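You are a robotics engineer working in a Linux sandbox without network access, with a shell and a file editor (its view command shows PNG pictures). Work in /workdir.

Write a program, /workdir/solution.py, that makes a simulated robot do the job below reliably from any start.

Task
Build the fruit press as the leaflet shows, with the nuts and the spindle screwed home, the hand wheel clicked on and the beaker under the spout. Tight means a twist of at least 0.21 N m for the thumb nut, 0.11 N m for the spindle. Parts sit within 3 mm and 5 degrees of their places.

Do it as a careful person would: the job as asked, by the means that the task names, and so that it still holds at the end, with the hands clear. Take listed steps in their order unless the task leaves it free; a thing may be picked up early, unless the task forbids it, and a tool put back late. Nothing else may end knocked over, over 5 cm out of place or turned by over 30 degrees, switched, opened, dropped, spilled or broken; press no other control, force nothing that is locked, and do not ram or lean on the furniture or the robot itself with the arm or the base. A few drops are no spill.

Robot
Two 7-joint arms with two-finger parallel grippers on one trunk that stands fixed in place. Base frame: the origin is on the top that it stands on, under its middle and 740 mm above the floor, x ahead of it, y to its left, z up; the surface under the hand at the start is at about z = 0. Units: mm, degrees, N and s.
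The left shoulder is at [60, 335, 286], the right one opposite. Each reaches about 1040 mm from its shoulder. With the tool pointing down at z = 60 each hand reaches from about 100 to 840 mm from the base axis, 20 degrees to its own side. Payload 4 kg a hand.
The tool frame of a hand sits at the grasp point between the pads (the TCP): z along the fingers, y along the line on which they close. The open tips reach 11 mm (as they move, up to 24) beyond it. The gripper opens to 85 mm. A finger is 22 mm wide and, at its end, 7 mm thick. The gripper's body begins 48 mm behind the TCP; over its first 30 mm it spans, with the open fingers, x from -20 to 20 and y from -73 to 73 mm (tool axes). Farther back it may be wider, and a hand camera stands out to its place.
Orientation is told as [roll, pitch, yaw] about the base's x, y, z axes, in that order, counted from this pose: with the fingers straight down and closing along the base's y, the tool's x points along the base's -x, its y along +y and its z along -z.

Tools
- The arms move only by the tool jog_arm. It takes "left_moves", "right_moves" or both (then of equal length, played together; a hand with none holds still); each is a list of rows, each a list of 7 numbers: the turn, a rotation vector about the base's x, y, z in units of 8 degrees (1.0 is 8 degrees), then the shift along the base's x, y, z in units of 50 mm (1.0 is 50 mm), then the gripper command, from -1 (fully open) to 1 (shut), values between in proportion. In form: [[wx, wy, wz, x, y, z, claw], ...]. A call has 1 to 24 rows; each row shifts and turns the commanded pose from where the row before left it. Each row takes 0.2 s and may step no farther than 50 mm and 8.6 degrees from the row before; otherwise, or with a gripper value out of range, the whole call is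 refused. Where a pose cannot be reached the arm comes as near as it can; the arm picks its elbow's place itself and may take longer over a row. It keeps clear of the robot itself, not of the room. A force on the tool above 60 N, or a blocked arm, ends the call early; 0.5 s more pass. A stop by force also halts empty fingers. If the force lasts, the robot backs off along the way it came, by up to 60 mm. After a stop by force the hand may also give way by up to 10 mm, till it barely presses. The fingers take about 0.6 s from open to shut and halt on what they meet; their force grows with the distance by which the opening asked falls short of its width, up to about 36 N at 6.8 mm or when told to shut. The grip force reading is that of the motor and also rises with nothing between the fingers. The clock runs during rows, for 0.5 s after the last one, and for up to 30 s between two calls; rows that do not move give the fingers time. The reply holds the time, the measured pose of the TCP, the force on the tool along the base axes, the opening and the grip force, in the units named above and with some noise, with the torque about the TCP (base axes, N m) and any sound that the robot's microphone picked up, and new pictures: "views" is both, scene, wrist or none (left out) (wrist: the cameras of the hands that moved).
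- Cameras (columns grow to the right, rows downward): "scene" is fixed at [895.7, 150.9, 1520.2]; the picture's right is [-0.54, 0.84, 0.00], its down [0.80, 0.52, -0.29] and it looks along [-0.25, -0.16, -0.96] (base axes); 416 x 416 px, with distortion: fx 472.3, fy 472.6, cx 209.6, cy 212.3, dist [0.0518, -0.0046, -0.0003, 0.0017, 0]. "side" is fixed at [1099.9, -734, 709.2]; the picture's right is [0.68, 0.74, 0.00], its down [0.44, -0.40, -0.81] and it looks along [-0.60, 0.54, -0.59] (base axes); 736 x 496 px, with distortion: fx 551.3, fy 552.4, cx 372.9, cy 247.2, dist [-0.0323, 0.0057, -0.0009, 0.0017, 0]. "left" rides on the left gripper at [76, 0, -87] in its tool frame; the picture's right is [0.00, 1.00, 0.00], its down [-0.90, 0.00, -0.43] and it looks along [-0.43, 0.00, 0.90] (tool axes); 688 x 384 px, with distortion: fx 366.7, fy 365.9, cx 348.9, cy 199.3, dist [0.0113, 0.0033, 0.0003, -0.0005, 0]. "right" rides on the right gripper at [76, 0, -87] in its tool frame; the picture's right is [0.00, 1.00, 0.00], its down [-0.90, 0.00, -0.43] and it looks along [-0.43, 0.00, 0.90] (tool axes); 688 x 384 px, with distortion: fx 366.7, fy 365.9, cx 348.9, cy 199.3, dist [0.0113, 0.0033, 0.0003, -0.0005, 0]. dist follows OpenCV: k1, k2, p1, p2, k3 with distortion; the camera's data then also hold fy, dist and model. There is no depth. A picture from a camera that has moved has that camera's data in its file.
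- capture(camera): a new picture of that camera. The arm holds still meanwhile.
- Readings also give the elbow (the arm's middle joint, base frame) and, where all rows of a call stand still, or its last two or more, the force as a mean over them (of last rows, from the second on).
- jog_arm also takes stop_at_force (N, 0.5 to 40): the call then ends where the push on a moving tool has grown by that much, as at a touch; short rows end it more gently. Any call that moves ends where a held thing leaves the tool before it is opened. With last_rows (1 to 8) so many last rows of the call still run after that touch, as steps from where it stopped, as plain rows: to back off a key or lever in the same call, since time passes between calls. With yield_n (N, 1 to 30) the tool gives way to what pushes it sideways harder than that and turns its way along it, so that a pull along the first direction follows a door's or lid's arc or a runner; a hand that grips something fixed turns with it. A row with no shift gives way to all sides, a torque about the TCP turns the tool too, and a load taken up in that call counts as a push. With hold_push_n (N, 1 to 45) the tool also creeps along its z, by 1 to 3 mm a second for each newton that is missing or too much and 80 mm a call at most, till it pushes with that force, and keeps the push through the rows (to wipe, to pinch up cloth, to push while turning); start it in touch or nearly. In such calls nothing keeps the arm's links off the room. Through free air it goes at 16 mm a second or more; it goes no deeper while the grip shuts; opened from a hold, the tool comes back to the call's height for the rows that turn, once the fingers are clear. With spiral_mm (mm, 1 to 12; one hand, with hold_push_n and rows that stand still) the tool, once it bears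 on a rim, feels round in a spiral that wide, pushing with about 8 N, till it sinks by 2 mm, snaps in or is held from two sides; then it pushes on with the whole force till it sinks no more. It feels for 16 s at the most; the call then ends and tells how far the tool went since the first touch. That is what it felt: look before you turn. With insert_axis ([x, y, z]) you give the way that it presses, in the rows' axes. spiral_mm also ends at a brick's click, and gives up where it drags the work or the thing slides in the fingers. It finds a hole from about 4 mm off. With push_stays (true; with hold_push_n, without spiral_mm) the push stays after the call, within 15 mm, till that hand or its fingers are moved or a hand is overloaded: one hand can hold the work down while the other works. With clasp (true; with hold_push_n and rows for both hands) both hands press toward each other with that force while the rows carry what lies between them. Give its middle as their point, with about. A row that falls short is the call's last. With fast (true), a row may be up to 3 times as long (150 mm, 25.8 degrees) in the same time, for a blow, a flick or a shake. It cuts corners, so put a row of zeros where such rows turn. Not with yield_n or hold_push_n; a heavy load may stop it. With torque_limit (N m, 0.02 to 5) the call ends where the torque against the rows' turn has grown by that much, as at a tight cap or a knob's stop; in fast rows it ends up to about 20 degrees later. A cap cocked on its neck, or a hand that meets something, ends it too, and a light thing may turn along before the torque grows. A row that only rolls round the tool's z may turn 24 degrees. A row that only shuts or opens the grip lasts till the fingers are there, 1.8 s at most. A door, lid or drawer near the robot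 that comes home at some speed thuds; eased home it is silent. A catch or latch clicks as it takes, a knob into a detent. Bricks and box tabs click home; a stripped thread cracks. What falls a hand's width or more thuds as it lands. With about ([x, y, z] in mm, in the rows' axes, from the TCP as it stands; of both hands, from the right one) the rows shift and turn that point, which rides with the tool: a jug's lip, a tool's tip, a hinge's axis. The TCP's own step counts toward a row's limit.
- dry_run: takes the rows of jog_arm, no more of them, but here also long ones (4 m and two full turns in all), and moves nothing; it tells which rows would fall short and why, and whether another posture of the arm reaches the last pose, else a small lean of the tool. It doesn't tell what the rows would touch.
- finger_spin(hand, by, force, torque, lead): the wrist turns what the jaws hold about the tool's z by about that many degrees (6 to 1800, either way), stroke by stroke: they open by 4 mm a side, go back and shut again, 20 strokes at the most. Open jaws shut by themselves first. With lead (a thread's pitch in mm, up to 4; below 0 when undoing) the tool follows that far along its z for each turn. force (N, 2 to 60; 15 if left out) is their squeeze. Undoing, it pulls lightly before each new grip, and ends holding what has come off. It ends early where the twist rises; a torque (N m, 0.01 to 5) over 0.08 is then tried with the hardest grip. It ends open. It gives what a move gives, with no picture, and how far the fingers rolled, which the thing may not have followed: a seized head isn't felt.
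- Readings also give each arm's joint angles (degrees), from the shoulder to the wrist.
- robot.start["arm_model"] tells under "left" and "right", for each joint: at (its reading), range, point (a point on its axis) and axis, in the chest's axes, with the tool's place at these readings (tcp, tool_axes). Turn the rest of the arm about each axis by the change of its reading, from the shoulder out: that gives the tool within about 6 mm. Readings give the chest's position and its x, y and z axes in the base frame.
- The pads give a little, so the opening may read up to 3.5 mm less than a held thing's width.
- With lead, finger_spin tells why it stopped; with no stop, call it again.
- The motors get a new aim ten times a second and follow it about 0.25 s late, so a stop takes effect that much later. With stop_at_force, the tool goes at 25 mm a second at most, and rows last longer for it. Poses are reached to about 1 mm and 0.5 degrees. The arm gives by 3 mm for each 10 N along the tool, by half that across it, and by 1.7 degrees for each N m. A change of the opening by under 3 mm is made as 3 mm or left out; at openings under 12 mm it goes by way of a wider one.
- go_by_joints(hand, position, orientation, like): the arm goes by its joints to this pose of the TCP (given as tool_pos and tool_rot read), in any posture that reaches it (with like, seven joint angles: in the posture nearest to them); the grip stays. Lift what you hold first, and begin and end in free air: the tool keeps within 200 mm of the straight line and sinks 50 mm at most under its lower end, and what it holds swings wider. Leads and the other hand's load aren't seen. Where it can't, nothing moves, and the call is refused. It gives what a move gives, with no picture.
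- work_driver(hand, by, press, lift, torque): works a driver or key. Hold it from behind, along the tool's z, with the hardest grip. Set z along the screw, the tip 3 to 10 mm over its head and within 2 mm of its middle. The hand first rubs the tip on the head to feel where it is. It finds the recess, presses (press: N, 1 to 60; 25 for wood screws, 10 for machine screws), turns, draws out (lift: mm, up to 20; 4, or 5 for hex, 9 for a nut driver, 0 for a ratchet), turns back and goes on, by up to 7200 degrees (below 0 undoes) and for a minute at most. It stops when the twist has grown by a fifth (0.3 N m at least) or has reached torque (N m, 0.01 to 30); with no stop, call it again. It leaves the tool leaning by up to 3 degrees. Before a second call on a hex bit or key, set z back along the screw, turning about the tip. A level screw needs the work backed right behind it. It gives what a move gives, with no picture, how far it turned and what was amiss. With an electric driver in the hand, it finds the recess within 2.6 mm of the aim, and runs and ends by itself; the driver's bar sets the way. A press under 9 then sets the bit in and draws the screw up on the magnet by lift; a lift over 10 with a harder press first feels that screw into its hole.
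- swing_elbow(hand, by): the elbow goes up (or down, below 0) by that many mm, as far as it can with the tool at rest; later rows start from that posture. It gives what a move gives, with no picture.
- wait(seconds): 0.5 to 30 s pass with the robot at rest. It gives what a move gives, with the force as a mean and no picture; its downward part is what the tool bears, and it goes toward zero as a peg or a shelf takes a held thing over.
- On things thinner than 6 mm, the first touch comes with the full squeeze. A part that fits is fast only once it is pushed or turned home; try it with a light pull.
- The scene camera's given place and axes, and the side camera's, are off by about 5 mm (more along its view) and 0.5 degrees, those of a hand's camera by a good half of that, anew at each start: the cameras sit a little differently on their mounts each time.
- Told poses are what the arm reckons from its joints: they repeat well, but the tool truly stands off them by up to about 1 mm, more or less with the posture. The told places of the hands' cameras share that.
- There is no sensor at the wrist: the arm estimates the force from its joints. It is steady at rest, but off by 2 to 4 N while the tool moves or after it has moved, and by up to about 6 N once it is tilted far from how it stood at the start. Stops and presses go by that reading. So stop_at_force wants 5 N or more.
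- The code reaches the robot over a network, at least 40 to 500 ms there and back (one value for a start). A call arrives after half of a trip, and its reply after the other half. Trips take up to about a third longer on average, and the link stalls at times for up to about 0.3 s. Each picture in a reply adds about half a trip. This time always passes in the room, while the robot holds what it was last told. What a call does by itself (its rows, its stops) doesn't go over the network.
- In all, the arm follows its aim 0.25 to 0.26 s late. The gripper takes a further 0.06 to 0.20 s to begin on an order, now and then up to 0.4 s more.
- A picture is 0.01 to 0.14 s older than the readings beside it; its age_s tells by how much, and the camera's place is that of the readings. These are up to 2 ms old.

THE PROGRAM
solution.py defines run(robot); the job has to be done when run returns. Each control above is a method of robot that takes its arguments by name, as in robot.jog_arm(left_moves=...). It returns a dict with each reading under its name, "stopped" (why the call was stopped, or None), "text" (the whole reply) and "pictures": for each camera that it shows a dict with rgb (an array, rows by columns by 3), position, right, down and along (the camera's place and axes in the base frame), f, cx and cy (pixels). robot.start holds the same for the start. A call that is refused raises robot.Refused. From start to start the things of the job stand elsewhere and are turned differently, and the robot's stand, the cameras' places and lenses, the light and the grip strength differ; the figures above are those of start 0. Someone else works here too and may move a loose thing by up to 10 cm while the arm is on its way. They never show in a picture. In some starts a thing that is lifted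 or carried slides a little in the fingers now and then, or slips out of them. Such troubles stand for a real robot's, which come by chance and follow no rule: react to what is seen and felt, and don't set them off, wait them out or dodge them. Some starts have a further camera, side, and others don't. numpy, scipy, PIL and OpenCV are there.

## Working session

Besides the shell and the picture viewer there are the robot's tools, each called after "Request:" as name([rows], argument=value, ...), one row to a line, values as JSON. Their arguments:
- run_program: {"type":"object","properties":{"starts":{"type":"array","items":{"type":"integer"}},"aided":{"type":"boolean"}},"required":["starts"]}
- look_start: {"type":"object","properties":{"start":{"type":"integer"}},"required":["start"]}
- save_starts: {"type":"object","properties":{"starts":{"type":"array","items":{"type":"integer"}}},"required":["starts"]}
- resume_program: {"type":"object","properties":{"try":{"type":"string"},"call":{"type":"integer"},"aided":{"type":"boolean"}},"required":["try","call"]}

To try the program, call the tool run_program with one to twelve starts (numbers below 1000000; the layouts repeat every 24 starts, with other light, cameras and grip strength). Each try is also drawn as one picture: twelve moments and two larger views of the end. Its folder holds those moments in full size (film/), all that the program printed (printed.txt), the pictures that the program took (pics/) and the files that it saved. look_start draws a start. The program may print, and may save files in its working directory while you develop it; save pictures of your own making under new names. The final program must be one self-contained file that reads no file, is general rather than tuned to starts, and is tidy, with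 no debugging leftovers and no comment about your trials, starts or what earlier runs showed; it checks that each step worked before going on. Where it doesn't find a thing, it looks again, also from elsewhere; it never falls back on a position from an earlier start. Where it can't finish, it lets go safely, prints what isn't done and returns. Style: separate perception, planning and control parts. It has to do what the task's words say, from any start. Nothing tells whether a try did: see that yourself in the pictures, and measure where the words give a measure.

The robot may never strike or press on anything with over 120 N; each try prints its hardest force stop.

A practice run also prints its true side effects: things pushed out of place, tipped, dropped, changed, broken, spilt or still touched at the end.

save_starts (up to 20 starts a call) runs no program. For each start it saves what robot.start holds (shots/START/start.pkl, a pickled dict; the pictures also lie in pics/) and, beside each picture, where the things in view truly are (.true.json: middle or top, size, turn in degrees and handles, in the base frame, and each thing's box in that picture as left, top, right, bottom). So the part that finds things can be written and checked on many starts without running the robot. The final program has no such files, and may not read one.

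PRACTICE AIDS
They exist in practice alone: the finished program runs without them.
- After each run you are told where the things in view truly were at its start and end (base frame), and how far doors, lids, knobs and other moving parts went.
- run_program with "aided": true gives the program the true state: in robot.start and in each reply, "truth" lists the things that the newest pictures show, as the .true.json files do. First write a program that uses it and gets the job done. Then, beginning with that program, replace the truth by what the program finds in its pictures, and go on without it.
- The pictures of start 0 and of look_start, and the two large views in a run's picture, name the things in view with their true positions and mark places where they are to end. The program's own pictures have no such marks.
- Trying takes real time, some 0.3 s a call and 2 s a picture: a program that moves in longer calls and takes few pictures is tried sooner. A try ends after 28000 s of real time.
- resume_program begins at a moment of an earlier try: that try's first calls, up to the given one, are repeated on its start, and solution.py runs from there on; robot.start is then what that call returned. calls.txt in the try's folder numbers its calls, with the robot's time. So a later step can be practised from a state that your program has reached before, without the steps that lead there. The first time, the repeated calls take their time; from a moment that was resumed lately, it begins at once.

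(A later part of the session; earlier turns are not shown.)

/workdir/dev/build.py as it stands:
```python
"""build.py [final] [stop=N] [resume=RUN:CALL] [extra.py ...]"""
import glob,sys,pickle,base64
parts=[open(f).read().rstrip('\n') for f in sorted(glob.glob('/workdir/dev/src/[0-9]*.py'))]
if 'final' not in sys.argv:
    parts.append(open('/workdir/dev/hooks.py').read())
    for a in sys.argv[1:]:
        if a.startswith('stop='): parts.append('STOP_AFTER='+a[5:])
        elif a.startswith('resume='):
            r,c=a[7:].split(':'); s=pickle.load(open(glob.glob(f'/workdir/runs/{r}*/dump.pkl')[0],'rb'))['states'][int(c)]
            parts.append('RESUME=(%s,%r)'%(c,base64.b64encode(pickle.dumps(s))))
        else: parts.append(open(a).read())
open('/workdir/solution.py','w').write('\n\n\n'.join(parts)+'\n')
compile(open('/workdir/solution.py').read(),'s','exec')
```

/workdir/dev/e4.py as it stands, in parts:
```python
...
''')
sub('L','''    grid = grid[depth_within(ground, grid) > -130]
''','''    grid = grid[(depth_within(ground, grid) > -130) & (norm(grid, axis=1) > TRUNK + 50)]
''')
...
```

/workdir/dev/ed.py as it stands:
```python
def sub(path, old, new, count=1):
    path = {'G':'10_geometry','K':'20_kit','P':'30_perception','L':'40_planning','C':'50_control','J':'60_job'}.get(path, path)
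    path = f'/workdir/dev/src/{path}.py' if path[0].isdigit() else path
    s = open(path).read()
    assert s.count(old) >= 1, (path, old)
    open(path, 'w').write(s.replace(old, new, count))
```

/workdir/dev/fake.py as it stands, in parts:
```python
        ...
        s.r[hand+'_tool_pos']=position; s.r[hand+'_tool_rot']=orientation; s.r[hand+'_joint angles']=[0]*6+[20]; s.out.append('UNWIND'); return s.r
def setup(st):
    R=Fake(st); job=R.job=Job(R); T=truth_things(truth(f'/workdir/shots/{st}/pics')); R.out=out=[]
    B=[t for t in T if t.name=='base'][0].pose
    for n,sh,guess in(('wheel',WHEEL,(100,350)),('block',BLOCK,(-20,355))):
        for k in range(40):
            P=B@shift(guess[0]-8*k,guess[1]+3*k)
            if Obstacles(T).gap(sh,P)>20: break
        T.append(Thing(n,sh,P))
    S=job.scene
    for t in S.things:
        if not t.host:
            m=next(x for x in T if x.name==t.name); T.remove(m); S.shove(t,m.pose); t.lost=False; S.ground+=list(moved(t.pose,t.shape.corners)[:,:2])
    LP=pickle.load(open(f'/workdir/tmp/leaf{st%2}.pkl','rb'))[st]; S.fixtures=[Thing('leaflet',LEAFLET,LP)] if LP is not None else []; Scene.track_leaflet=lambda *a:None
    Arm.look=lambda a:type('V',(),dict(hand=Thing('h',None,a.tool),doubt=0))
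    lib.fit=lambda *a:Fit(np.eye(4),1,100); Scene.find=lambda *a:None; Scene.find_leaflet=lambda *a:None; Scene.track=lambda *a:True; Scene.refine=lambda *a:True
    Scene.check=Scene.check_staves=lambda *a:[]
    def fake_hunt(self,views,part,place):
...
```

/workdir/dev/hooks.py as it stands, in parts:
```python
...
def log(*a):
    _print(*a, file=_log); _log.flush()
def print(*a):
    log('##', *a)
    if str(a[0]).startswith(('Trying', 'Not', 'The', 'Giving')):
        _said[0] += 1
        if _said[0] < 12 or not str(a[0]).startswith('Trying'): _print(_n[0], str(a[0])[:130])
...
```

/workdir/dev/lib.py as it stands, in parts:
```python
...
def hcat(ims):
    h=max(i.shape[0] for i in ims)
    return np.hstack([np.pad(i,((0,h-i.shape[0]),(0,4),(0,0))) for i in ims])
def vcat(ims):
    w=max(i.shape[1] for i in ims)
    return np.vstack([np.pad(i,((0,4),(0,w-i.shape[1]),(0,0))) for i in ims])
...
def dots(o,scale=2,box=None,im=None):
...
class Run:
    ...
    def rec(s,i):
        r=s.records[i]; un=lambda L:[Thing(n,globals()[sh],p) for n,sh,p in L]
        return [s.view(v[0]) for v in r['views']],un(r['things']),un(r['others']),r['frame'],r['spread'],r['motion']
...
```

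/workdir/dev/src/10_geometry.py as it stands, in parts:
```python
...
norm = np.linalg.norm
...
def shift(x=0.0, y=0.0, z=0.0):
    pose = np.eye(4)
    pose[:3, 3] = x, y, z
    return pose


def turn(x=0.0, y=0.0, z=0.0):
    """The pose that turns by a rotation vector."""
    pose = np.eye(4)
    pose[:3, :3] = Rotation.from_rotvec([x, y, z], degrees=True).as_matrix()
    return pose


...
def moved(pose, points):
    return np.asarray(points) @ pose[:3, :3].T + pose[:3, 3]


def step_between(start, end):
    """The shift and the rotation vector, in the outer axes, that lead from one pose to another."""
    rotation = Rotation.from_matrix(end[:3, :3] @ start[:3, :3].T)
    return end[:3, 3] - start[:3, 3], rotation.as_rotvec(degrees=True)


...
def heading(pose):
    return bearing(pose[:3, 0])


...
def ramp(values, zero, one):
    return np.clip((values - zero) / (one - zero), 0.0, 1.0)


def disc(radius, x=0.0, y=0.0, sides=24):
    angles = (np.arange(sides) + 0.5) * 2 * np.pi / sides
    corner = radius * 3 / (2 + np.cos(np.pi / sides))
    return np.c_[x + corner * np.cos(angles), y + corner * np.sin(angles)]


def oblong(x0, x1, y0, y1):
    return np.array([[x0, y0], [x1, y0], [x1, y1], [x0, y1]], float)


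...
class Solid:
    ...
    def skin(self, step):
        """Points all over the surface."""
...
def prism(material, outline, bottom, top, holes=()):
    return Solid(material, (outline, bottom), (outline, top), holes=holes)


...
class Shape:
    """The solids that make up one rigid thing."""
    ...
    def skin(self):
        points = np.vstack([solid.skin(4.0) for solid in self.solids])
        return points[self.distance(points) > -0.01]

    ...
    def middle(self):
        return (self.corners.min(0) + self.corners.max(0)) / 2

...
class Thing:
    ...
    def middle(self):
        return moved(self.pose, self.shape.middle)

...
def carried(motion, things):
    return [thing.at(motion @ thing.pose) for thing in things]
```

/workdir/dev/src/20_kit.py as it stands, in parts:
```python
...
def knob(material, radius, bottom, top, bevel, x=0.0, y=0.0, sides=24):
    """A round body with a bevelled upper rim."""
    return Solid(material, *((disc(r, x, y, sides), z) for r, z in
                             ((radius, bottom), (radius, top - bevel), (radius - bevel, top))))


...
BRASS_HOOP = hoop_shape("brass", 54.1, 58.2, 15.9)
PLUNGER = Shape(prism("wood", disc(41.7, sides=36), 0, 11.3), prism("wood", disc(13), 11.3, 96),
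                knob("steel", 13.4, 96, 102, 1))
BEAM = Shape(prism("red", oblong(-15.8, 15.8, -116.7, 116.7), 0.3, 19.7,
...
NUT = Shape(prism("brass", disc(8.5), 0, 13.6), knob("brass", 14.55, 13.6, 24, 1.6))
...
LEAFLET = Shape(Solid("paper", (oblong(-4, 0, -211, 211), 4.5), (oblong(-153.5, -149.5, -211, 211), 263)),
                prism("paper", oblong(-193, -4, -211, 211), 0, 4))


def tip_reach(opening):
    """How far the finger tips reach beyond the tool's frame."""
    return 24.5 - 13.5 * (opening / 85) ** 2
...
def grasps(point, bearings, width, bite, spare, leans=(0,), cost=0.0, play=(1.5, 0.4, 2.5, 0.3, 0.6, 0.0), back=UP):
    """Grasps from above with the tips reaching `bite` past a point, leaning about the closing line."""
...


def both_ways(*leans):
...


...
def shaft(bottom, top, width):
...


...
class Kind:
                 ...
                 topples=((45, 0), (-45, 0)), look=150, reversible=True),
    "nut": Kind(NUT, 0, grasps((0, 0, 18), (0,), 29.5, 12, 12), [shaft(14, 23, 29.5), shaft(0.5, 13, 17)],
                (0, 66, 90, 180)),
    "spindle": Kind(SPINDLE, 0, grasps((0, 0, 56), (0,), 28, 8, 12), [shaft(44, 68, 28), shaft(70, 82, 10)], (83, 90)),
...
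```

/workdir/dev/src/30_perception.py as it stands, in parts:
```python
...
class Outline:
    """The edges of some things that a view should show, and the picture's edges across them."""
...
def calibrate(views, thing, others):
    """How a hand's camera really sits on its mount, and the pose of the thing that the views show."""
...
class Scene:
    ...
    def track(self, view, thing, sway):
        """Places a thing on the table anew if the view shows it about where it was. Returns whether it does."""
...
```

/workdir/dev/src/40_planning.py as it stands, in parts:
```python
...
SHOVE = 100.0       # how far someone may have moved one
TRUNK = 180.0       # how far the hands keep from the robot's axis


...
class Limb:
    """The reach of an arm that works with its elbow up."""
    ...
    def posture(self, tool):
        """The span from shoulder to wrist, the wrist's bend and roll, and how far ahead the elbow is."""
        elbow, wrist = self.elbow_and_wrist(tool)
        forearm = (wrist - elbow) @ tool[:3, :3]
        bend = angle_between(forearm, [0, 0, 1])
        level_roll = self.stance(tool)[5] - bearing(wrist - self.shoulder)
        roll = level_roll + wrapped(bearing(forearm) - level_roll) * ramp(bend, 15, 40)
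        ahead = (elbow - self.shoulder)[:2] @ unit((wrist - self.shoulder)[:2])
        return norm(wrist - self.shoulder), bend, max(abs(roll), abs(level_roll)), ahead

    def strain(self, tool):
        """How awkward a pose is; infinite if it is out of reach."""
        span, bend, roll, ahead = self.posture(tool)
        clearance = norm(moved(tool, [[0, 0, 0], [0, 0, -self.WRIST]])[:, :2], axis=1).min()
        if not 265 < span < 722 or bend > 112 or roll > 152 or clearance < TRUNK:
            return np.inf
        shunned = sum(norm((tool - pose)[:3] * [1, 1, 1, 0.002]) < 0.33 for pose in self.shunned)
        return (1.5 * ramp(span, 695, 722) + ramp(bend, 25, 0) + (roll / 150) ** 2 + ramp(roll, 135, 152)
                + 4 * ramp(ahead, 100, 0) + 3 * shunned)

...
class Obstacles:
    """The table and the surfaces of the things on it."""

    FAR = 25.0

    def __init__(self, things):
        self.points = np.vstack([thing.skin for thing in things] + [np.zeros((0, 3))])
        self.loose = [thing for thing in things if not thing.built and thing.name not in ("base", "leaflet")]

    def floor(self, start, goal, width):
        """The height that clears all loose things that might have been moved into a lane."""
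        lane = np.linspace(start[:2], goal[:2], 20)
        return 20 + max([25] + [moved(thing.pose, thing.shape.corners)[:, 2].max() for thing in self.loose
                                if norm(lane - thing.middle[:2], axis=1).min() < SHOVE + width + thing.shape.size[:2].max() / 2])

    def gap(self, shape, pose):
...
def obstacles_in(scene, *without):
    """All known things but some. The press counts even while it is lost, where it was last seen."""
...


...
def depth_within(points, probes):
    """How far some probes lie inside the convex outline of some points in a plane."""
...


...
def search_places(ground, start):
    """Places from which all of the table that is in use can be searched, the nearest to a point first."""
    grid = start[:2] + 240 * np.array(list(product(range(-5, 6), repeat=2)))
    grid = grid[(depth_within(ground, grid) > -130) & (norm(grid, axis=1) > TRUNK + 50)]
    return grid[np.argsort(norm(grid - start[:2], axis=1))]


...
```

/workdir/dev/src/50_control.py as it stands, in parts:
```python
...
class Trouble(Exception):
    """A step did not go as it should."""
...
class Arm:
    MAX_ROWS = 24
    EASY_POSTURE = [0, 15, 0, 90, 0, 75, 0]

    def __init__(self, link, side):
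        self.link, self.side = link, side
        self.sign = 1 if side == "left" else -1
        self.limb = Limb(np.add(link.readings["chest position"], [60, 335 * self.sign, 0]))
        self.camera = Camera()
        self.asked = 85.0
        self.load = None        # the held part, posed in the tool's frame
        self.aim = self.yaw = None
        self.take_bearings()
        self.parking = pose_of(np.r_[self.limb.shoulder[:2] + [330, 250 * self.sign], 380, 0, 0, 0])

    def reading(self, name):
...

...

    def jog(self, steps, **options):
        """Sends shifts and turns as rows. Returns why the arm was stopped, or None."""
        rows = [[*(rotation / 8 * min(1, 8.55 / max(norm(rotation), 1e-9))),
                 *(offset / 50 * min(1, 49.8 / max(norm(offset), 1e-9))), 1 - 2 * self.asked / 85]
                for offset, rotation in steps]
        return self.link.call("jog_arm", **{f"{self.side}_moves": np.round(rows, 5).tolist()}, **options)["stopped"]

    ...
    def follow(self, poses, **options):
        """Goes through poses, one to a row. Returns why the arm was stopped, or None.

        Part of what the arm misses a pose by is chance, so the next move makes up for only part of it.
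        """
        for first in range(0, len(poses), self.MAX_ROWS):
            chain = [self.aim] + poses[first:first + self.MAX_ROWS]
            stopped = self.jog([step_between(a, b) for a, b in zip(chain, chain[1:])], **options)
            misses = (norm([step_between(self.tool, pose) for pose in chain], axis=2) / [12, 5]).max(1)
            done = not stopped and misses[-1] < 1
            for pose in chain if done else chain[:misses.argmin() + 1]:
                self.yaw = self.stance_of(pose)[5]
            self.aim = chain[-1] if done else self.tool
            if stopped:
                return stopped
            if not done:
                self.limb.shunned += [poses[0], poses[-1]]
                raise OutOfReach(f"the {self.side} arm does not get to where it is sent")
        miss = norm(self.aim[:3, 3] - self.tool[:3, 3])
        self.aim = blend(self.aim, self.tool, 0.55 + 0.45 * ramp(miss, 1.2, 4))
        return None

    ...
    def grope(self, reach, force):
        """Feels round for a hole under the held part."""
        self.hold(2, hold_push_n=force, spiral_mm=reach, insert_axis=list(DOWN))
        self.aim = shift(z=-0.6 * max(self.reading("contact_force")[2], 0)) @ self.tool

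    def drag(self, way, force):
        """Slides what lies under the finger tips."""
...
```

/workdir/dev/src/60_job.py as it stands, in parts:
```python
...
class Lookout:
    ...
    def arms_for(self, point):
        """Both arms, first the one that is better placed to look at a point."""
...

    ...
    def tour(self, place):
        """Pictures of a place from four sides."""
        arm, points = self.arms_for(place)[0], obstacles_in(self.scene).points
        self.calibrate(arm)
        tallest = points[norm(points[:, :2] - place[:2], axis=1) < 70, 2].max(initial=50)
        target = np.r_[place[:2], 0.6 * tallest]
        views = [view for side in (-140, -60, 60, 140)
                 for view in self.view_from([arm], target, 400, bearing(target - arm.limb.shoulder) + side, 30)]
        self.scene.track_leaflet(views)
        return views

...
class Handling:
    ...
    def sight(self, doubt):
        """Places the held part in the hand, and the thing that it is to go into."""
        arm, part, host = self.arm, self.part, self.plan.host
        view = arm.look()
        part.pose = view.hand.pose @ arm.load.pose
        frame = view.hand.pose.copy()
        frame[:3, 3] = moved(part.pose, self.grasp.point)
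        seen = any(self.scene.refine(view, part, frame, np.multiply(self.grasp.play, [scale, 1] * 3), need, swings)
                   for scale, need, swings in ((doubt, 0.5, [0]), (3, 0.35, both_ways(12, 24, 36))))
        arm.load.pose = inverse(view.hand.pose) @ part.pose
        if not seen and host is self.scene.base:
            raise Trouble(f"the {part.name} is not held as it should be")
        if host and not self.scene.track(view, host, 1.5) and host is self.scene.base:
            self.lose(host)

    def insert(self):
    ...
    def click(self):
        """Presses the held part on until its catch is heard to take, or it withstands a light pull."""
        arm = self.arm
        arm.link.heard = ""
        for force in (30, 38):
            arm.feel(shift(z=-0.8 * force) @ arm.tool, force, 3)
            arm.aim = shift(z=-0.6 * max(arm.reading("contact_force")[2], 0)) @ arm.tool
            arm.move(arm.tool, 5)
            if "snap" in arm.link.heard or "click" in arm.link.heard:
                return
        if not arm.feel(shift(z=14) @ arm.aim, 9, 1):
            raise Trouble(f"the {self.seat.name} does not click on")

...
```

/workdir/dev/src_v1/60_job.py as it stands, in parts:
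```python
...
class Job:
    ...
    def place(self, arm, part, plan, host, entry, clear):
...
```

```bash
cd /workdir/dev; cat > t65.py <<'E'
from lib import *
import collections
rows=collections.defaultdict(list)
for d in sorted(glob.glob(f'/workdir/runs/{sys.argv[1]}_start*')):
    L=open(d+'/log.txt',errors='ignore').read().splitlines(); stage=None; seen=set(); look=0
    for l in L:
        if l.startswith('## PLAN'): stage='spot'; ok='base' in l.split()[-1]
        elif l.startswith('## grip'): stage='hand'
        elif l.startswith('## touched'): stage='seat'
        elif l.startswith('===='): stage=None
        m=re.match(r'\s+fit#(\d+) v(\d+) (.*)x(\d+) sup ([\d.]+) ext (\d+) d\[(.*?)\] \[(.*?)\]',l)
        if m and stage and ok:
            key=(m[2],m[3])
            if key in seen and m[3]!='beam': continue
            if key in seen:
                if rows[(m[3],stage)][-1][0]<float(m[5]): rows[(m[3],stage)].pop()
                else: continue
            seen.add(key); rows[(m[3],stage)].append([float(m[5]),int(m[6]),*map(float,m[7].split()),*map(float,m[8].split()),int(d.split('start')[-1]),int(m[1])])
for k in sorted(rows):
    a=np.array(rows[k]); w=a[a[:,0].argmin()]
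    print('%-11s %-5s n%3d sup min %.2f p10 %.2f med %.2f ext %3d (worst %d#%d) mean'%(*k,len(a),a[:,0].min(),np.percentile(a[:,0],10),np.median(a[:,0]),np.median(a[:,1]),w[-2],w[-1]),np.median(a[:,2:8],0).round(1),'max',np.abs(a[:,2:8]).max(0).round(1))
E
python3 t65.py 016
```

```text
base        hand  n216 sup min 0.19 p10 0.56 med 0.65 ext 750 (worst 75#60) mean [0. 0. 0. 0. 0. 0.] max [2.7 8.1 0.  0.  0.  0.5]
base        seat  n  3 sup min 0.60 p10 0.60 med 0.62 ext 923 (worst 81#200) mean [ 0.  -0.1  0.   0.   0.   0. ] max [0.3 0.2 0.  0.  0.  0. ]
beaker      hand  n 10 sup min 0.68 p10 0.69 med 0.74 ext  83 (worst 76#193) mean [ 0.8 -0.1 -1.   0.   0.1  0. ] max [1.3 0.6 1.6 0.3 0.3 0. ]
beaker      seat  n 10 sup min 0.79 p10 0.80 med 0.82 ext  94 (worst 81#214) mean [ 0.2 -0.2  0.6  0.  -0.2  0. ] max [1.1 0.9 1.3 0.4 0.4 0. ]
beaker      spot  n 20 sup min 0.59 p10 0.67 med 0.74 ext 105 (worst 73#195) mean [-0.2  0.   0.   0.   0.   0. ] max [6.5 5.6 0.  0.  0.  0. ]
beam        hand  n 12 sup min 0.70 p10 0.72 med 0.75 ext 128 (worst 81#155) mean [-0.4  0.2  0.4  0.  -0.7 -0. ] max [1.7 0.9 3.7 0.1 1.3 0.2]
beam        seat  n 12 sup min 0.77 p10 0.78 med 0.83 ext 236 (worst 76#168) mean [-0.3  0.5  2.2  1.  -0.4  0. ] max [0.9 2.2 3.3 1.4 0.6 0.3]
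beam        spot  n 26 sup min 0.55 p10 0.59 med 0.79 ext 225 (worst 76#163) mean [ 0. -0.  0.  0.  0.  0.] max [4.  6.9 0.  0.  0.  0.3]
black hoop  hand  n 12 sup min 0.55 p10 0.57 med 0.68 ext  95 (worst 73#125) mean [ 0.5  0.  -0.7  0.  -0.2  0. ] max [1.  0.3 1.1 0.2 5.1 0.8]
black hoop  seat  n 12 sup min 0.70 p10 0.71 med 0.80 ext  35 (worst 73#127) mean [ 0.  -0.   0.2 -0.1  0.2 -0.1] max [0.8 1.3 0.7 0.4 0.8 1.1]
black hoop  spot  n 24 sup min 0.46 p10 0.56 med 0.62 ext 133 (worst 72#132) mean [-0.2  0.   0.   0.   0.  -0. ] max [ 7.5 10.4  0.   0.   0.   0.7]
block       spot  n 22 sup min 0.65 p10 0.66 med 0.72 ext 294 (worst 81#168) mean [0. 0. 0. 0. 0. 0.] max [5.5 5.5 0.  0.  0.  0.5]
brass hoop  hand  n 12 sup min 0.74 p10 0.75 med 0.78 ext 100 (worst 76#129) mean [0.  0.  0.2 0.  0.  0. ] max [0.8 0.2 1.2 0.2 0.6 0.5]
brass hoop  seat  n 12 sup min 0.73 p10 0.75 med 0.82 ext  89 (worst 76#131) mean [0.3 0.  0.2 0.  0.4 0.2] max [0.8 1.4 1.  0.8 1.5 0.9]
brass hoop  spot  n 24 sup min 0.53 p10 0.62 med 0.69 ext 138 (worst 76#128) mean [ 0.  -0.3  0.   0.   0.  -0.1] max [4.7 5.1 0.  0.  0.  0.7]
nut         hand  n 24 sup min 0.61 p10 0.63 med 0.67 ext  59 (worst 79#152) mean [-0.2 -0.   0.4  0.  -0.1  0. ] max [ 0.9  0.6 12.4  0.1  0.3  0. ]
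nut         seat  n 24 sup min 0.64 p10 0.65 med 0.70 ext  67 (worst 73#174) mean [-0.1  0.   0.1  0.1 -0.4  0. ] max [1.2 1.8 1.1 1.1 1.3 0. ]
nut         spot  n 58 sup min 0.00 p10 0.61 med 0.65 ext  69 (worst 73#159) mean [0. 0. 0. 0. 0. 0.] max [4.4 7.5 0.  0.  0.  0. ]
plunger     hand  n 13 sup min 0.34 p10 0.35 med 0.50 ext 113 (worst 73#135) mean [ 1.3 -0.1 -1.2  0.  -0.9  0. ] max [2.8 0.8 2.2 0.3 1.1 0. ]
plunger     seat  n 12 sup min 0.54 p10 0.55 med 0.58 ext 107 (worst 73#144) mean [ 0.4 -0.3  3.2  0.  -0.2  0. ] max [2.4 1.4 4.  0.8 1.5 0. ]
plunger     spot  n 26 sup min 0.48 p10 0.49 med 0.57 ext 146 (worst 75#159) mean [ 0.  -0.2  0.   0.   0.   0. ] max [4.5 3.9 0.  0.  0.  0. ]
rack        spot  n194 sup min 0.63 p10 0.73 med 0.78 ext 617 (worst 73#79) mean [ 0.  -0.1  0.   0.   0.   0. ] max [4.3 4.5 0.  0.  0.  0.8]
spindle     hand  n 11 sup min 0.55 p10 0.56 med 0.63 ext 115 (worst 81#172) mean [-0.2 -0.1  0.2  0.1 -0.4  0. ] max [0.9 0.7 2.6 0.4 0.8 0. ]
spindle     seat  n 11 sup min 0.53 p10 0.56 med 0.58 ext 103 (worst 76#185) mean [-0.3 -0.3  0.2  0.   0.8  0. ] max [0.6 1.7 1.  0.2 1.1 0. ]
spindle     spot  n 22 sup min 0.52 p10 0.52 med 0.58 ext  98 (worst 76#180) mean [-0.1  0.1  0.   0.   0.   0. ] max [0.2 0.2 0.1 0.1 0.1 0. ]
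stave       hand  n 97 sup min 0.55 p10 0.63 med 0.71 ext  74 (worst 76#70) mean [ 0.4  0.1 -0.1  0.  -0.3  0. ] max [4.  0.9 6.4 0.6 3.7 0.6]
stave       seat  n 98 sup min 0.54 p10 0.61 med 0.72 ext  69 (worst 76#100) mean [ 0.   0.   0.   0.  -0.1  0. ] max [0.8 1.1 1.3 0.9 1.7 1.1]
stave       spot  n194 sup min 0.61 p10 0.76 med 0.81 ext  87 (worst 83#75) mean [0. 0. 0. 0. 0. 0.] max [0.4 1.1 0.4 0.2 0.5 0.7]
wheel       hand  n 26 sup min 0.41 p10 0.47 med 0.57 ext  91 (worst 80#198) mean [-0.4 -0.1  0.6  0.  -0.3  0.1] max [1.2 0.8 1.4 0.4 0.6 0.7]
wheel       seat  n 12 sup min 0.38 p10 0.58 med 0.65 ext 103 (worst 81#192) mean [ 0.1  0.  -0.1  0.  -0.5 -0.6] max [1.  1.7 0.9 0.5 1.4 2.5]
wheel       spot  n 52 sup min 0.50 p10 0.55 med 0.61 ext 103 (worst 76#187) mean [ 0.3  0.   0.   0.   0.  -0.1] max [5.2 7.  0.  0.  0.  3.2]
```

```bash
cd /workdir/dev; cat > t62.py <<'E'
from lib import *
ims=[]
for a in sys.argv[2:]:
    r,i=a.split('#'); R=Run(r)
    V,T,O,fr,sp,mo=R.rec(int(i)); o=Outline(V[0],carried(mo,T),O,4); ims.append(dots(o,float(sys.argv[1]) if '.' in sys.argv[1] else int(sys.argv[1]),'auto'))
n=(len(ims)+1)//2
cv2.imwrite('/tmp/a.png',vcat([hcat(ims[:n]),hcat(ims[n:])]) if len(ims)>3 else hcat(ims))
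E
python3 t62.py 2 016_start80#198 016_start81#192 016_start76#187 016_start72#132 016_start73#125 016_start76#185
```

```text
(no output)
```

View /tmp/a.png

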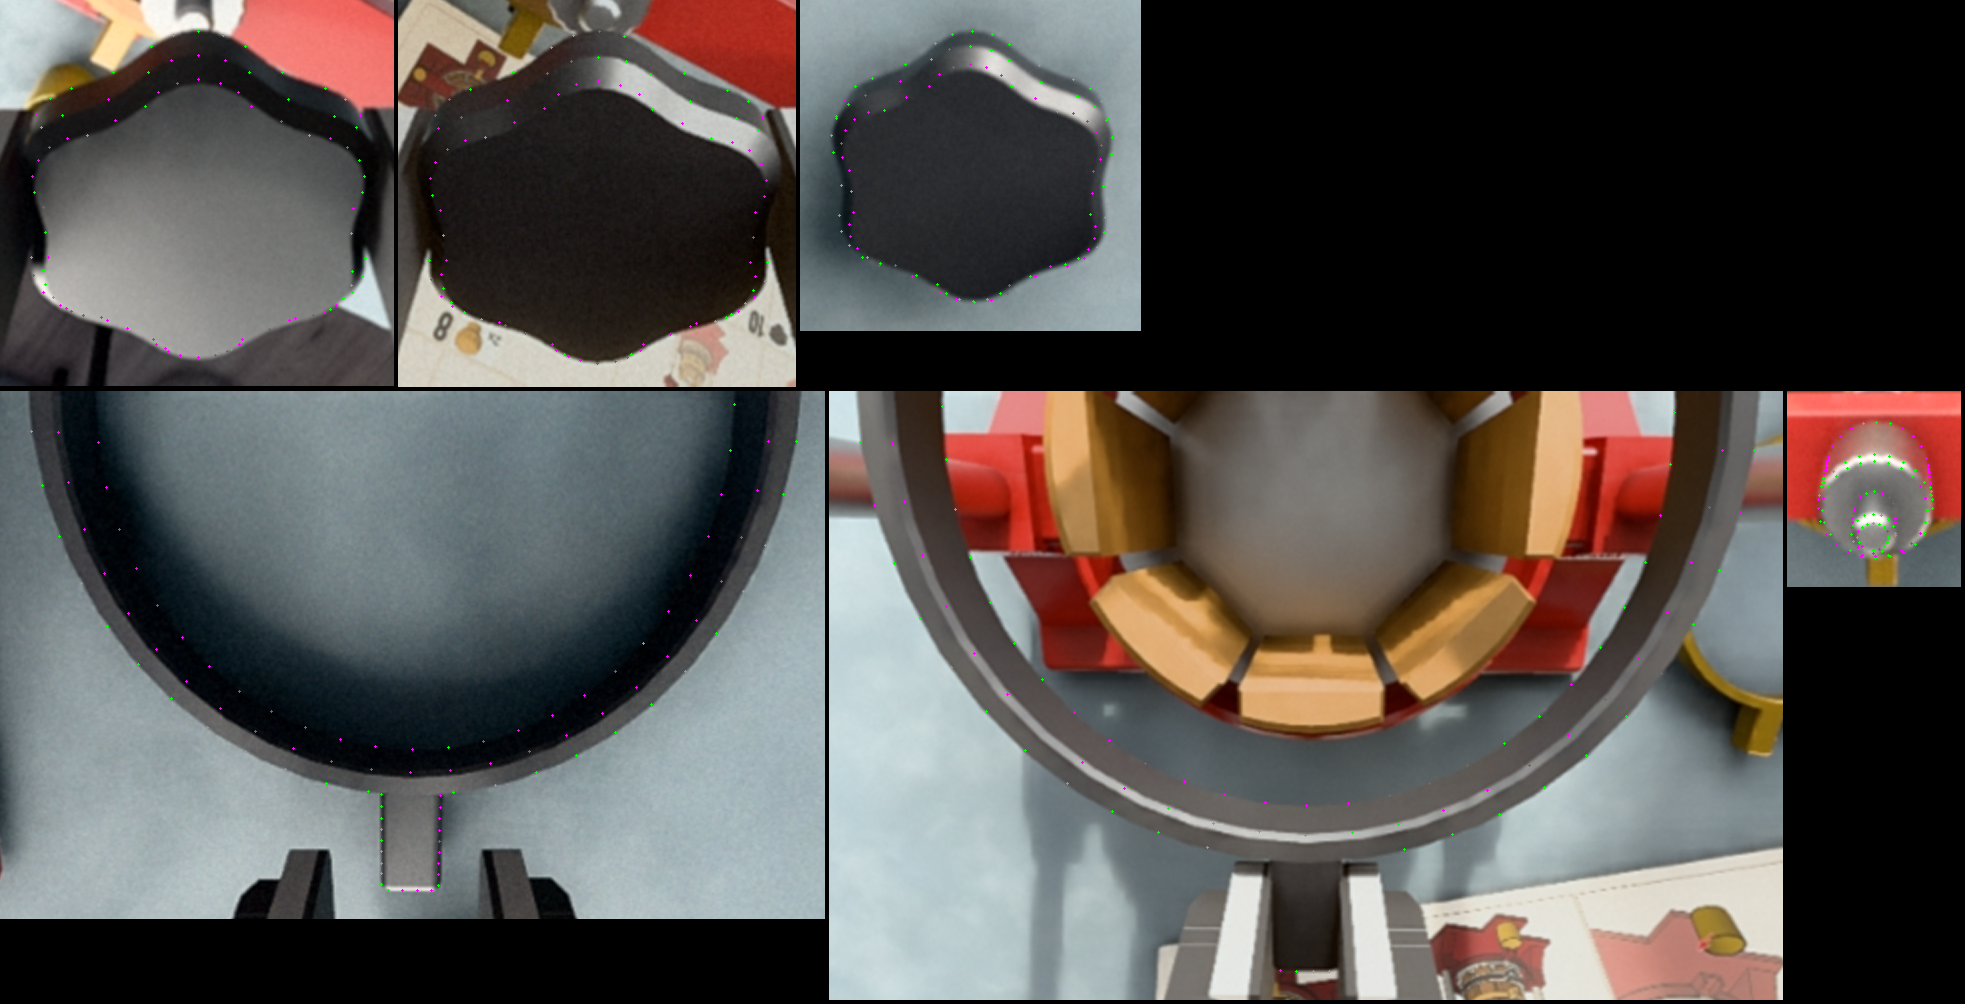

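```bash
cd /workdir/dev; cp -r src src_v4; cat ed.py; cat > e6.py <<'E'
from ed import *
sub('K','''PLUNGER = Shape(prism("wood", disc(41.7, sides=36), 0, 11.3), prism("wood", disc(13), 11.3, 96),
                knob("steel", 13.4, 96, 102, 1))''','''PLUNGER = Shape(knob("wood", 41.8, 0, 14.6, 2, sides=36), prism("wood", disc(13), 14.6, 94.5),
                knob("steel", 13.7, 94.5, 102, 1.2))''')
sub('K','''                prism("paper", oblong(-193, -4, -211, 211), 0, 4))
''','''                prism("paper", oblong(-193, -4, -211, 211), 0, 4))
SHOULDERS = {"left": (60, 335), "right": (60, -335)}
ROBOT = Shape(prism("robot", disc(55), 0, 45), prism("robot", disc(48), 45, 150), prism("robot", disc(28, -5), 150, 900),
              *(prism("robot", disc(58, *place), 0, 350) for place in SHOULDERS.values()))
''')
sub('K','''    "nut": Kind(NUT, 0, grasps((0, 0, 18), (0,), 29.5, 12, 12), [shaft(14, 23, 29.5), shaft(0.5, 13, 17)],
                (0, 66, 90, 180)),''','''    "nut": Kind(NUT, 0, grasps((0, 0, 18), (0,), 29.5, 12, 12), [shaft(14, 23, 29.5)], (0, 66, 90, 180)),''')
sub('L','''TRUNK = 180.0       # how far the hands keep from the robot's axis
''','')
sub('L','''        clearance = norm(moved(tool, [[0, 0, 0], [0, 0, -self.WRIST]])[:, :2], axis=1).min()
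        if not 265 < span < 722 or bend > 112 or roll > 152 or clearance < TRUNK:
''','''        if not 249 < span < 722 or bend > 112 or roll > 152:
''')
sub('L','''        return (1.5 * ramp(span, 695, 722) + ramp(bend, 25, 0) + (roll / 150) ** 2 + ramp(roll, 135, 152)
                + 4 * ramp(ahead, 100, 0) + 3 * shunned)''','''        return (1.5 * ramp(span, 695, 722) + 1.5 * ramp(span, 275, 249) + ramp(bend, 25, 0)
                + (roll / 150) ** 2 + ramp(roll, 135, 152) + 4 * ramp(ahead, 100, 0) + 3 * shunned)''')
sub('L','''    """The table and the surfaces of the things on it."""

    FAR = 25.0

    def __init__(self, things):
        self.points = np.vstack([thing.skin for thing in things] + [np.zeros((0, 3))])
''','''    """The table, the fixed parts of the robot and the surfaces of some things."""

    FAR = 25.0
    BODY = np.vstack([solid.skin(12.0) for solid in ROBOT.solids])

    def __init__(self, things):
        self.points = np.vstack([thing.skin for thing in things] + [self.BODY])
''')
sub('L','''    grid = grid[(depth_within(ground, grid) > -130) & (norm(grid, axis=1) > TRUNK + 50)]
''','''    grid = grid[depth_within(ground, grid) > -130]
''')
sub('C','''        self.limb = Limb(np.add(link.readings["chest position"], [60, 335 * self.sign, 0]))''','''        self.limb = Limb(np.add(link.readings["chest position"], [*SHOULDERS[side], 0]))''')
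sub('C','''            misses = (norm([step_between(self.tool, pose) for pose in chain], axis=2) / [12, 5]).max(1)
''','''            allowed = [12 + self.GIVE * norm(self.reading("contact_force")), 5]
            misses = (norm([step_between(self.tool, pose) for pose in chain], axis=2) / allowed).max(1)
''')
sub('C','''    MAX_ROWS = 24
''','''    MAX_ROWS = 24
    GIVE = 0.6      # mm by which the tool stays behind its aim for each N that it pushes with
''')
sub('C','''        self.aim = shift(z=-0.6 * max(self.reading("contact_force")[2], 0)) @ self.tool

''','''        self.note_push()

''')
sub('C','''    def jog(self, steps, **options):''','''    def note_push(self):
        """Works out where the tool is aimed while it presses down."""
        self.aim = shift(z=-self.GIVE * max(self.reading("contact_force")[2], 0)) @ self.tool

    def jog(self, steps, **options):''')
sub('J','''            arm.aim = shift(z=-0.6 * max(arm.reading("contact_force")[2], 0)) @ arm.tool
''','''            arm.note_push()
''')
sub('J','''                   for scale, need, swings in ((doubt, 0.5, [0]), (3, 0.35, both_ways(12, 24, 36))))''','''                   for scale, need, swings in ((doubt, 0.45, [0]), (3, 0.3, both_ways(12, 24, 36))))''')
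sub('J','''        if not seen and host is self.scene.base:
            raise Trouble(f"the {part.name} is not held as it should be")
        if host and not self.scene.track(view, host, 1.5) and host is self.scene.base:
''','''        if not seen and host is self.scene.base:
            arm.limb.shunned.append(arm.aim)
            raise Trouble(f"the {part.name} is not held as it should be")
        if host and not any(self.scene.track(view, host, sway) for sway in (1.5, 6)) and host is self.scene.base:
''')
sub('J','''        arm, points = self.arms_for(place)[0], obstacles_in(self.scene).points
        self.calibrate(arm)
        tallest = points[norm(points[:, :2] - place[:2], axis=1) < 70, 2].max(initial=50)
''','''        arm, points = self.arms_for(place)[0], obstacles_in(self.scene).points
        self.calibrate(arm)
        tallest = points[(norm(points[:, :2] - place[:2], axis=1) < 70) & (points[:, 2] < 300), 2].max(initial=50)
''')
E
python3 e6.py
for l in $(seq 0 23); do for r in /workdir/runs/01[3-6]*; do s=${r##*start}; if [ $((s%24)) = $l ]; then echo $l $(grep -a -m1 "find block 0.[5-9]" $r/log.txt | cut -d[ -f2) $(grep -a -m1 "find wheel 0.[5-9]" $r/log.txt| cut -d[ -f2); fi; done | tail -1; done
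```

```text
def sub(path, old, new, count=1):
    path = {'G':'10_geometry','K':'20_kit','P':'30_perception','L':'40_planning','C':'50_control','J':'60_job'}.get(path, path)
    path = f'/workdir/dev/src/{path}.py' if path[0].isdigit() else path
    s = open(path).read()
    assert s.count(old) >= 1, (path, old)
    open(path, 'w').write(s.replace(old, new, count))
0 94. 97.] 181. 217.]
1 540. 601.] 635. 578.]
2 520. 627.] 621. 622.]
3 530. 602.] 658. 603.]
4 439. 610.] 564. 624.]
5 446. 599.] 575. 615.]
6 536. 634.] 634. 607.]
7 460. 600.] 550. 590.]
8 528. 605.] 643. 603.]
9 491. 633.] 610. 638.]
10 457. 647.] 638. 545.]
11 539. 618.] 592. 506.]
12 415. 626.] 600. 596.]
13 498. 629.] 614. 631.]
14 515. 632.] 647. 633.]
15 505. 660.] 643. 559.]
16 549. 621.] 647. 599.]
17 508. 632.] 618. 613.]
18 500. 650.] 655. 628.]
```

```bash
cd /workdir/dev; export OMP_NUM_THREADS=1; python3 - <<'E'
from ed import *
sub('/workdir/dev/fake.py','''        T.append(Thing(n,sh,P))
''','''        if st<len(REAL): P=shift(*REAL[st][2*(n=='wheel'):][:2])@turn(z=heading(B))
        T.append(Thing(n,sh,P))
''')
sub('/workdir/dev/fake.py','def setup(st):','''REAL=[(91,95,177,216),(540,601,635,578),(520,627,621,622),(530,602,658,603),(439,610,564,624),(446,599,575,615),(536,634,634,607),(460,600,550,590),(528,605,643,603),(491,633,610,638),(457,647,638,545),(539,618,592,506),(415,626,600,596),(498,629,614,631),(515,632,647,633),(505,660,643,559),(549,621,647,599),(508,632,618,613),(500,650,655,628)]
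def setup(st):''')
E
python3 build.py; (timeout 560 python3 fake.py 0 1 2 3 4 5 6 7 8 9 10 11 > /workdir/tmp/f0.txt 2>&1 &) ; timeout 560 python3 fake.py 12 13 14 15 16 17 18 19 20 21 22 23 > /workdir/tmp/f1.txt 2>&1; sleep 5; cat /workdir/tmp/f0.txt /workdir/tmp/f1.txt
```

```text
0 cal5:base stRe10 stRe0 stR0 stR0 stR0 stR0 stR6 stR6 cal5:base blL6 brR6 plR0 beR0 nuR0 nuR0 spR0 Trying again, as the right arm has no free route. spR0 Trying again, as the right arm has no free route. spR0 Trying again, as the right arm has no free route. spR0 Trying again, as the right arm has no free route. spR0 Trying again, as the right arm has no free route. spR0 Trying again, as the right arm has no free route. spR0 Trying again, as the right arm has no free route. spL0 whR0 beR17 | calls 245 t 623 [718. 107. 130.] cpu 122
1 UNWIND cal5:base stLe30 stLe20 stL16 stL16 stL12 stL12 stL6 stL0 blL6 brL6 plL0 beL0 nuL0 nuL0 spL0 whL0 beL17 | calls 233 t 581 [719. 108. 129.] cpu 51
2 cal5:base stLe30 stLe20 stLe20 stLe20 stL16 stL12 [staveL>rack w32 c1.6] stL6 [staveL>rack w32 c1.6] stL6 blL6 brL6 plL0 beL8 nuL0 nuL0 spL0 whL0 beL17 | calls 255 t 643 [721. 109. 149.] cpu 69
3 cal5:black stLe30 stLe20 stLe20 stL16 stL12 stL12 stL0 [staveL>rack w32 c1.2] stL0 blL6 brL6 plL0 beL16 nuL0 nuL0 spL0 whL0 beL17 | calls 248 t 614 [722. 104. 133.] cpu 62
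4 cal5:base stLe38 stLe30 stLe20 stL16 stL12 stL12 stL6 stL0 blL6 brL6 plL0 beL8 nuL0 nuL0 spL0 whL0 beL17 | calls 235 t 597 [718. 101. 129.] cpu 58
5 UNWIND cal5:base stLe20 stLe10 stLe10 stL12 stL6 stL6 stL0 stL0 blL6 brL6 plL0 beL8 nuL0 nuL0 spL0 whL0 beL17 | calls 233 t 576 [721. 108. 128.] cpu 45
6 UNWIND cal5:base stLe20 stLe20 stLe10 stL16 stL12 stL12 stL0 stL0 blL6 brL6 plL0 beL8 nuL0 nuL0 spL0 whL0 beL17 | calls 233 t 585 [718. 105. 129.] cpu 54
7 cal5:base stLe30 stLe20 stL16 stL16 stL6 stL12 stL0 stL0 blL6 brL6 plL0 beL0 nuL0 nuL0 spL0 whL0 beL17 | calls 235 t 585 [721. 109. 128.] cpu 44
12 cal5:base stLe30 stLe20 stLe20 stL16 stL16 stL12 stL6 stL0 blL6 brL6 plL10 beL8 nuL0 nuL0 spL0 whL0 beL17 | calls 234 t 587 [722. 110. 129.] cpu 50
13 cal5:base stLe38 stLe30 stLe20 stL16 stL12 stL12 stL6 stL0 blL6 brL6 plL0 beL8 nuL0 nuL0 spL0 whL0 beL17 | calls 234 t 596 [718. 104. 130.] cpu 46
14 cal5:base stLe30 stLe30 stLe20 stLe20 stL16 stL16 stL6 stL6 blL6 brL6 plL0 beL0 nuL0 nuL0 spL0 whL0 beL17 | calls 234 t 593 [720. 109. 146.] cpu 49
15 cal5:base stLe30 stLe20 stL16 stL16 stL6 stL12 stL6 stL0 blL6 brL6 plL0 beL0 nuL0 nuL0 spL0 whL0 beL17 | calls 235 t 587 [718. 109. 129.] cpu 53
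16 cal5:base stLe20 stLe20 stLe20 stL16 stL6 stL6 stL0 [staveL>rack w32 c1.2] stL0 blL6 brL6 plL10 beL8 nuL0 nuL0 spL0 whL0 beL21 | calls 246 t 613 [717. 104. 129.] cpu 62
17 cal5:base stLe38 stLe30 stL16 stL16 stL6 stL12 stL0 cal5:brass [staveR>rack w32 c1.2] stL12 blL6 brL6 plL0 beL0 nuL0 nuL0 spL0 whL0 beL17 | calls 256 t 652 [720. 107. 138.] cpu 62
18 UNWIND cal5:base stLe20 stLe10 stLe10 stL16 stL6 stL0 stL0 [staveL>rack w32 c1.2] stL0 blL6 brL6 plL10 beL8 nuL0 nuL0 spL0 whL0 beL17 | calls 243 t 599 [717. 106. 128.] cpu 58
19 cal5:base stLe38 stLe30 stLe30 stLe20 stL16 stL12 stL12 stL6 blL6 brL6 plL0 beL8 nuL0 nuL0 spL0 whL0 beL17 | calls 234 t 589 [717. 108. 137.] cpu 53
20 cal5:base stLe30 stLe20 stLe20 stLe20 stL16 stL12 stL6 stL0 blL6 brL6 plL10 beL24 nuL0 nuL0 spL0 whL0 beL17 | calls 233 t 579 [718. 108. 151.] cpu 48
21 UNWIND cal5:base stLe30 stLe20 stLe20 stLe20 stL12 stL12 stL6 stL0 blL6 brL6 plL0 beL0 nuL0 nuL0 spL0 whL0 beL17 | calls 235 t 590 [718. 108. 147.] cpu 48
```

```bash
cd /workdir/dev; export OMP_NUM_THREADS=1; cat > e7.py <<'E'
from ed import *
sub('L','''        """The span from shoulder to wrist, the wrist's bend and roll, and how far ahead the elbow is."""''',
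'''        """The span from shoulder to wrist, the wrist's bend and roll, how far ahead the elbow is,
        and how near the forearm comes to the post in the robot's middle."""''')
sub('L','''        return norm(wrist - self.shoulder), bend, max(abs(roll), abs(level_roll)), ahead
''','''        passing = norm(np.linspace(elbow[:2], wrist[:2], 8), axis=1).min()
        return norm(wrist - self.shoulder), bend, max(abs(roll), abs(level_roll)), ahead, passing
''')
sub('L','''        span, bend, roll, ahead = self.posture(tool)
        if not 249 < span < 722 or bend > 112 or roll > 152:
''','''        span, bend, roll, ahead, passing = self.posture(tool)
        if not 249 < span < 722 or bend > 112 or roll > 152 or passing < 103:
''')
E
python3 e7.py; timeout 500 python3 fake.py 0 & timeout 500 python3 mc.py nut 10 0; wait
```

```text
   nut 0 st 20 tilt 90 at [ 33. 236.] gap 25 [nutL>None w29.5 c5.7] nuL0 cpu 24
0 cal5:base stRe10 stRe0 stR0 stR0 stR0 stR0 stR6 stR6 cal5:base blL6 brR6 plR0 beR0 nuR0 nuR0 spL0 whR0 beR17 | calls 245 t 623 [718. 107. 130.] cpu 54
   nut 1 st 11 tilt 180 at [192.  57.] gap 25 [nutL>None w29.5 c14.5] hunt4 [nutL>None w29.5 c4.5] nuL0 cpu 33
   nut 2 st 20 tilt 90 at [-69. 251.] gap 25 [nutL>None w29.5 c4.3] nuL0 cpu 30
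   nut 3 st 19 tilt 180 at [137. 177.] gap 25 [nutL>None w29.5 c15.6] hunt4 [nutL>None w29.5 c3.7] nuL0 cpu 42
   nut 4 st 17 tilt 90 at [196. 117.] gap 25 [nutL>None w29.5 c10.2] hunt4 [nutL>None w29.5 c4.2] nuL0 cpu 23
   nut 5 st 16 tilt 66 at [ 87. -81.] gap 1 [nutL>None w29.5 c7.8] hunt4 [nutL>None w29.5 c2.6] nuL0 cpu 42
   nut 6 st 10 tilt 90 at [176.  76.] gap 14 [beakerL>None w44 c2.3] [nutL>None w29.5 c10.1] hunt4 [nutL>None w29.5 c3.9] nuL0 cpu 65
   nut 7 st 22 tilt 180 at [158. -26.] gap 6 [nutL>None w29.5 c19.7] hunt4 [nutL>None w29.5 c14.7] hunt4 [nutL>None w29.5 c4.3] nuL0 cpu 51
   nut 8 st 17 tilt 66 at [-51. 170.] gap 25 [nutL>None w29.5 c2.6] nuL0 cpu 10
   nut 9 st 10 tilt 90 at [169. 204.] gap 25 [nutL>None w29.5 c10.2] hunt4 [nutL>None w29.5 c5.9] nuL0 cpu 20
```

```bash
cd /workdir/dev; python3 build.py
```

```text
(no output)
```

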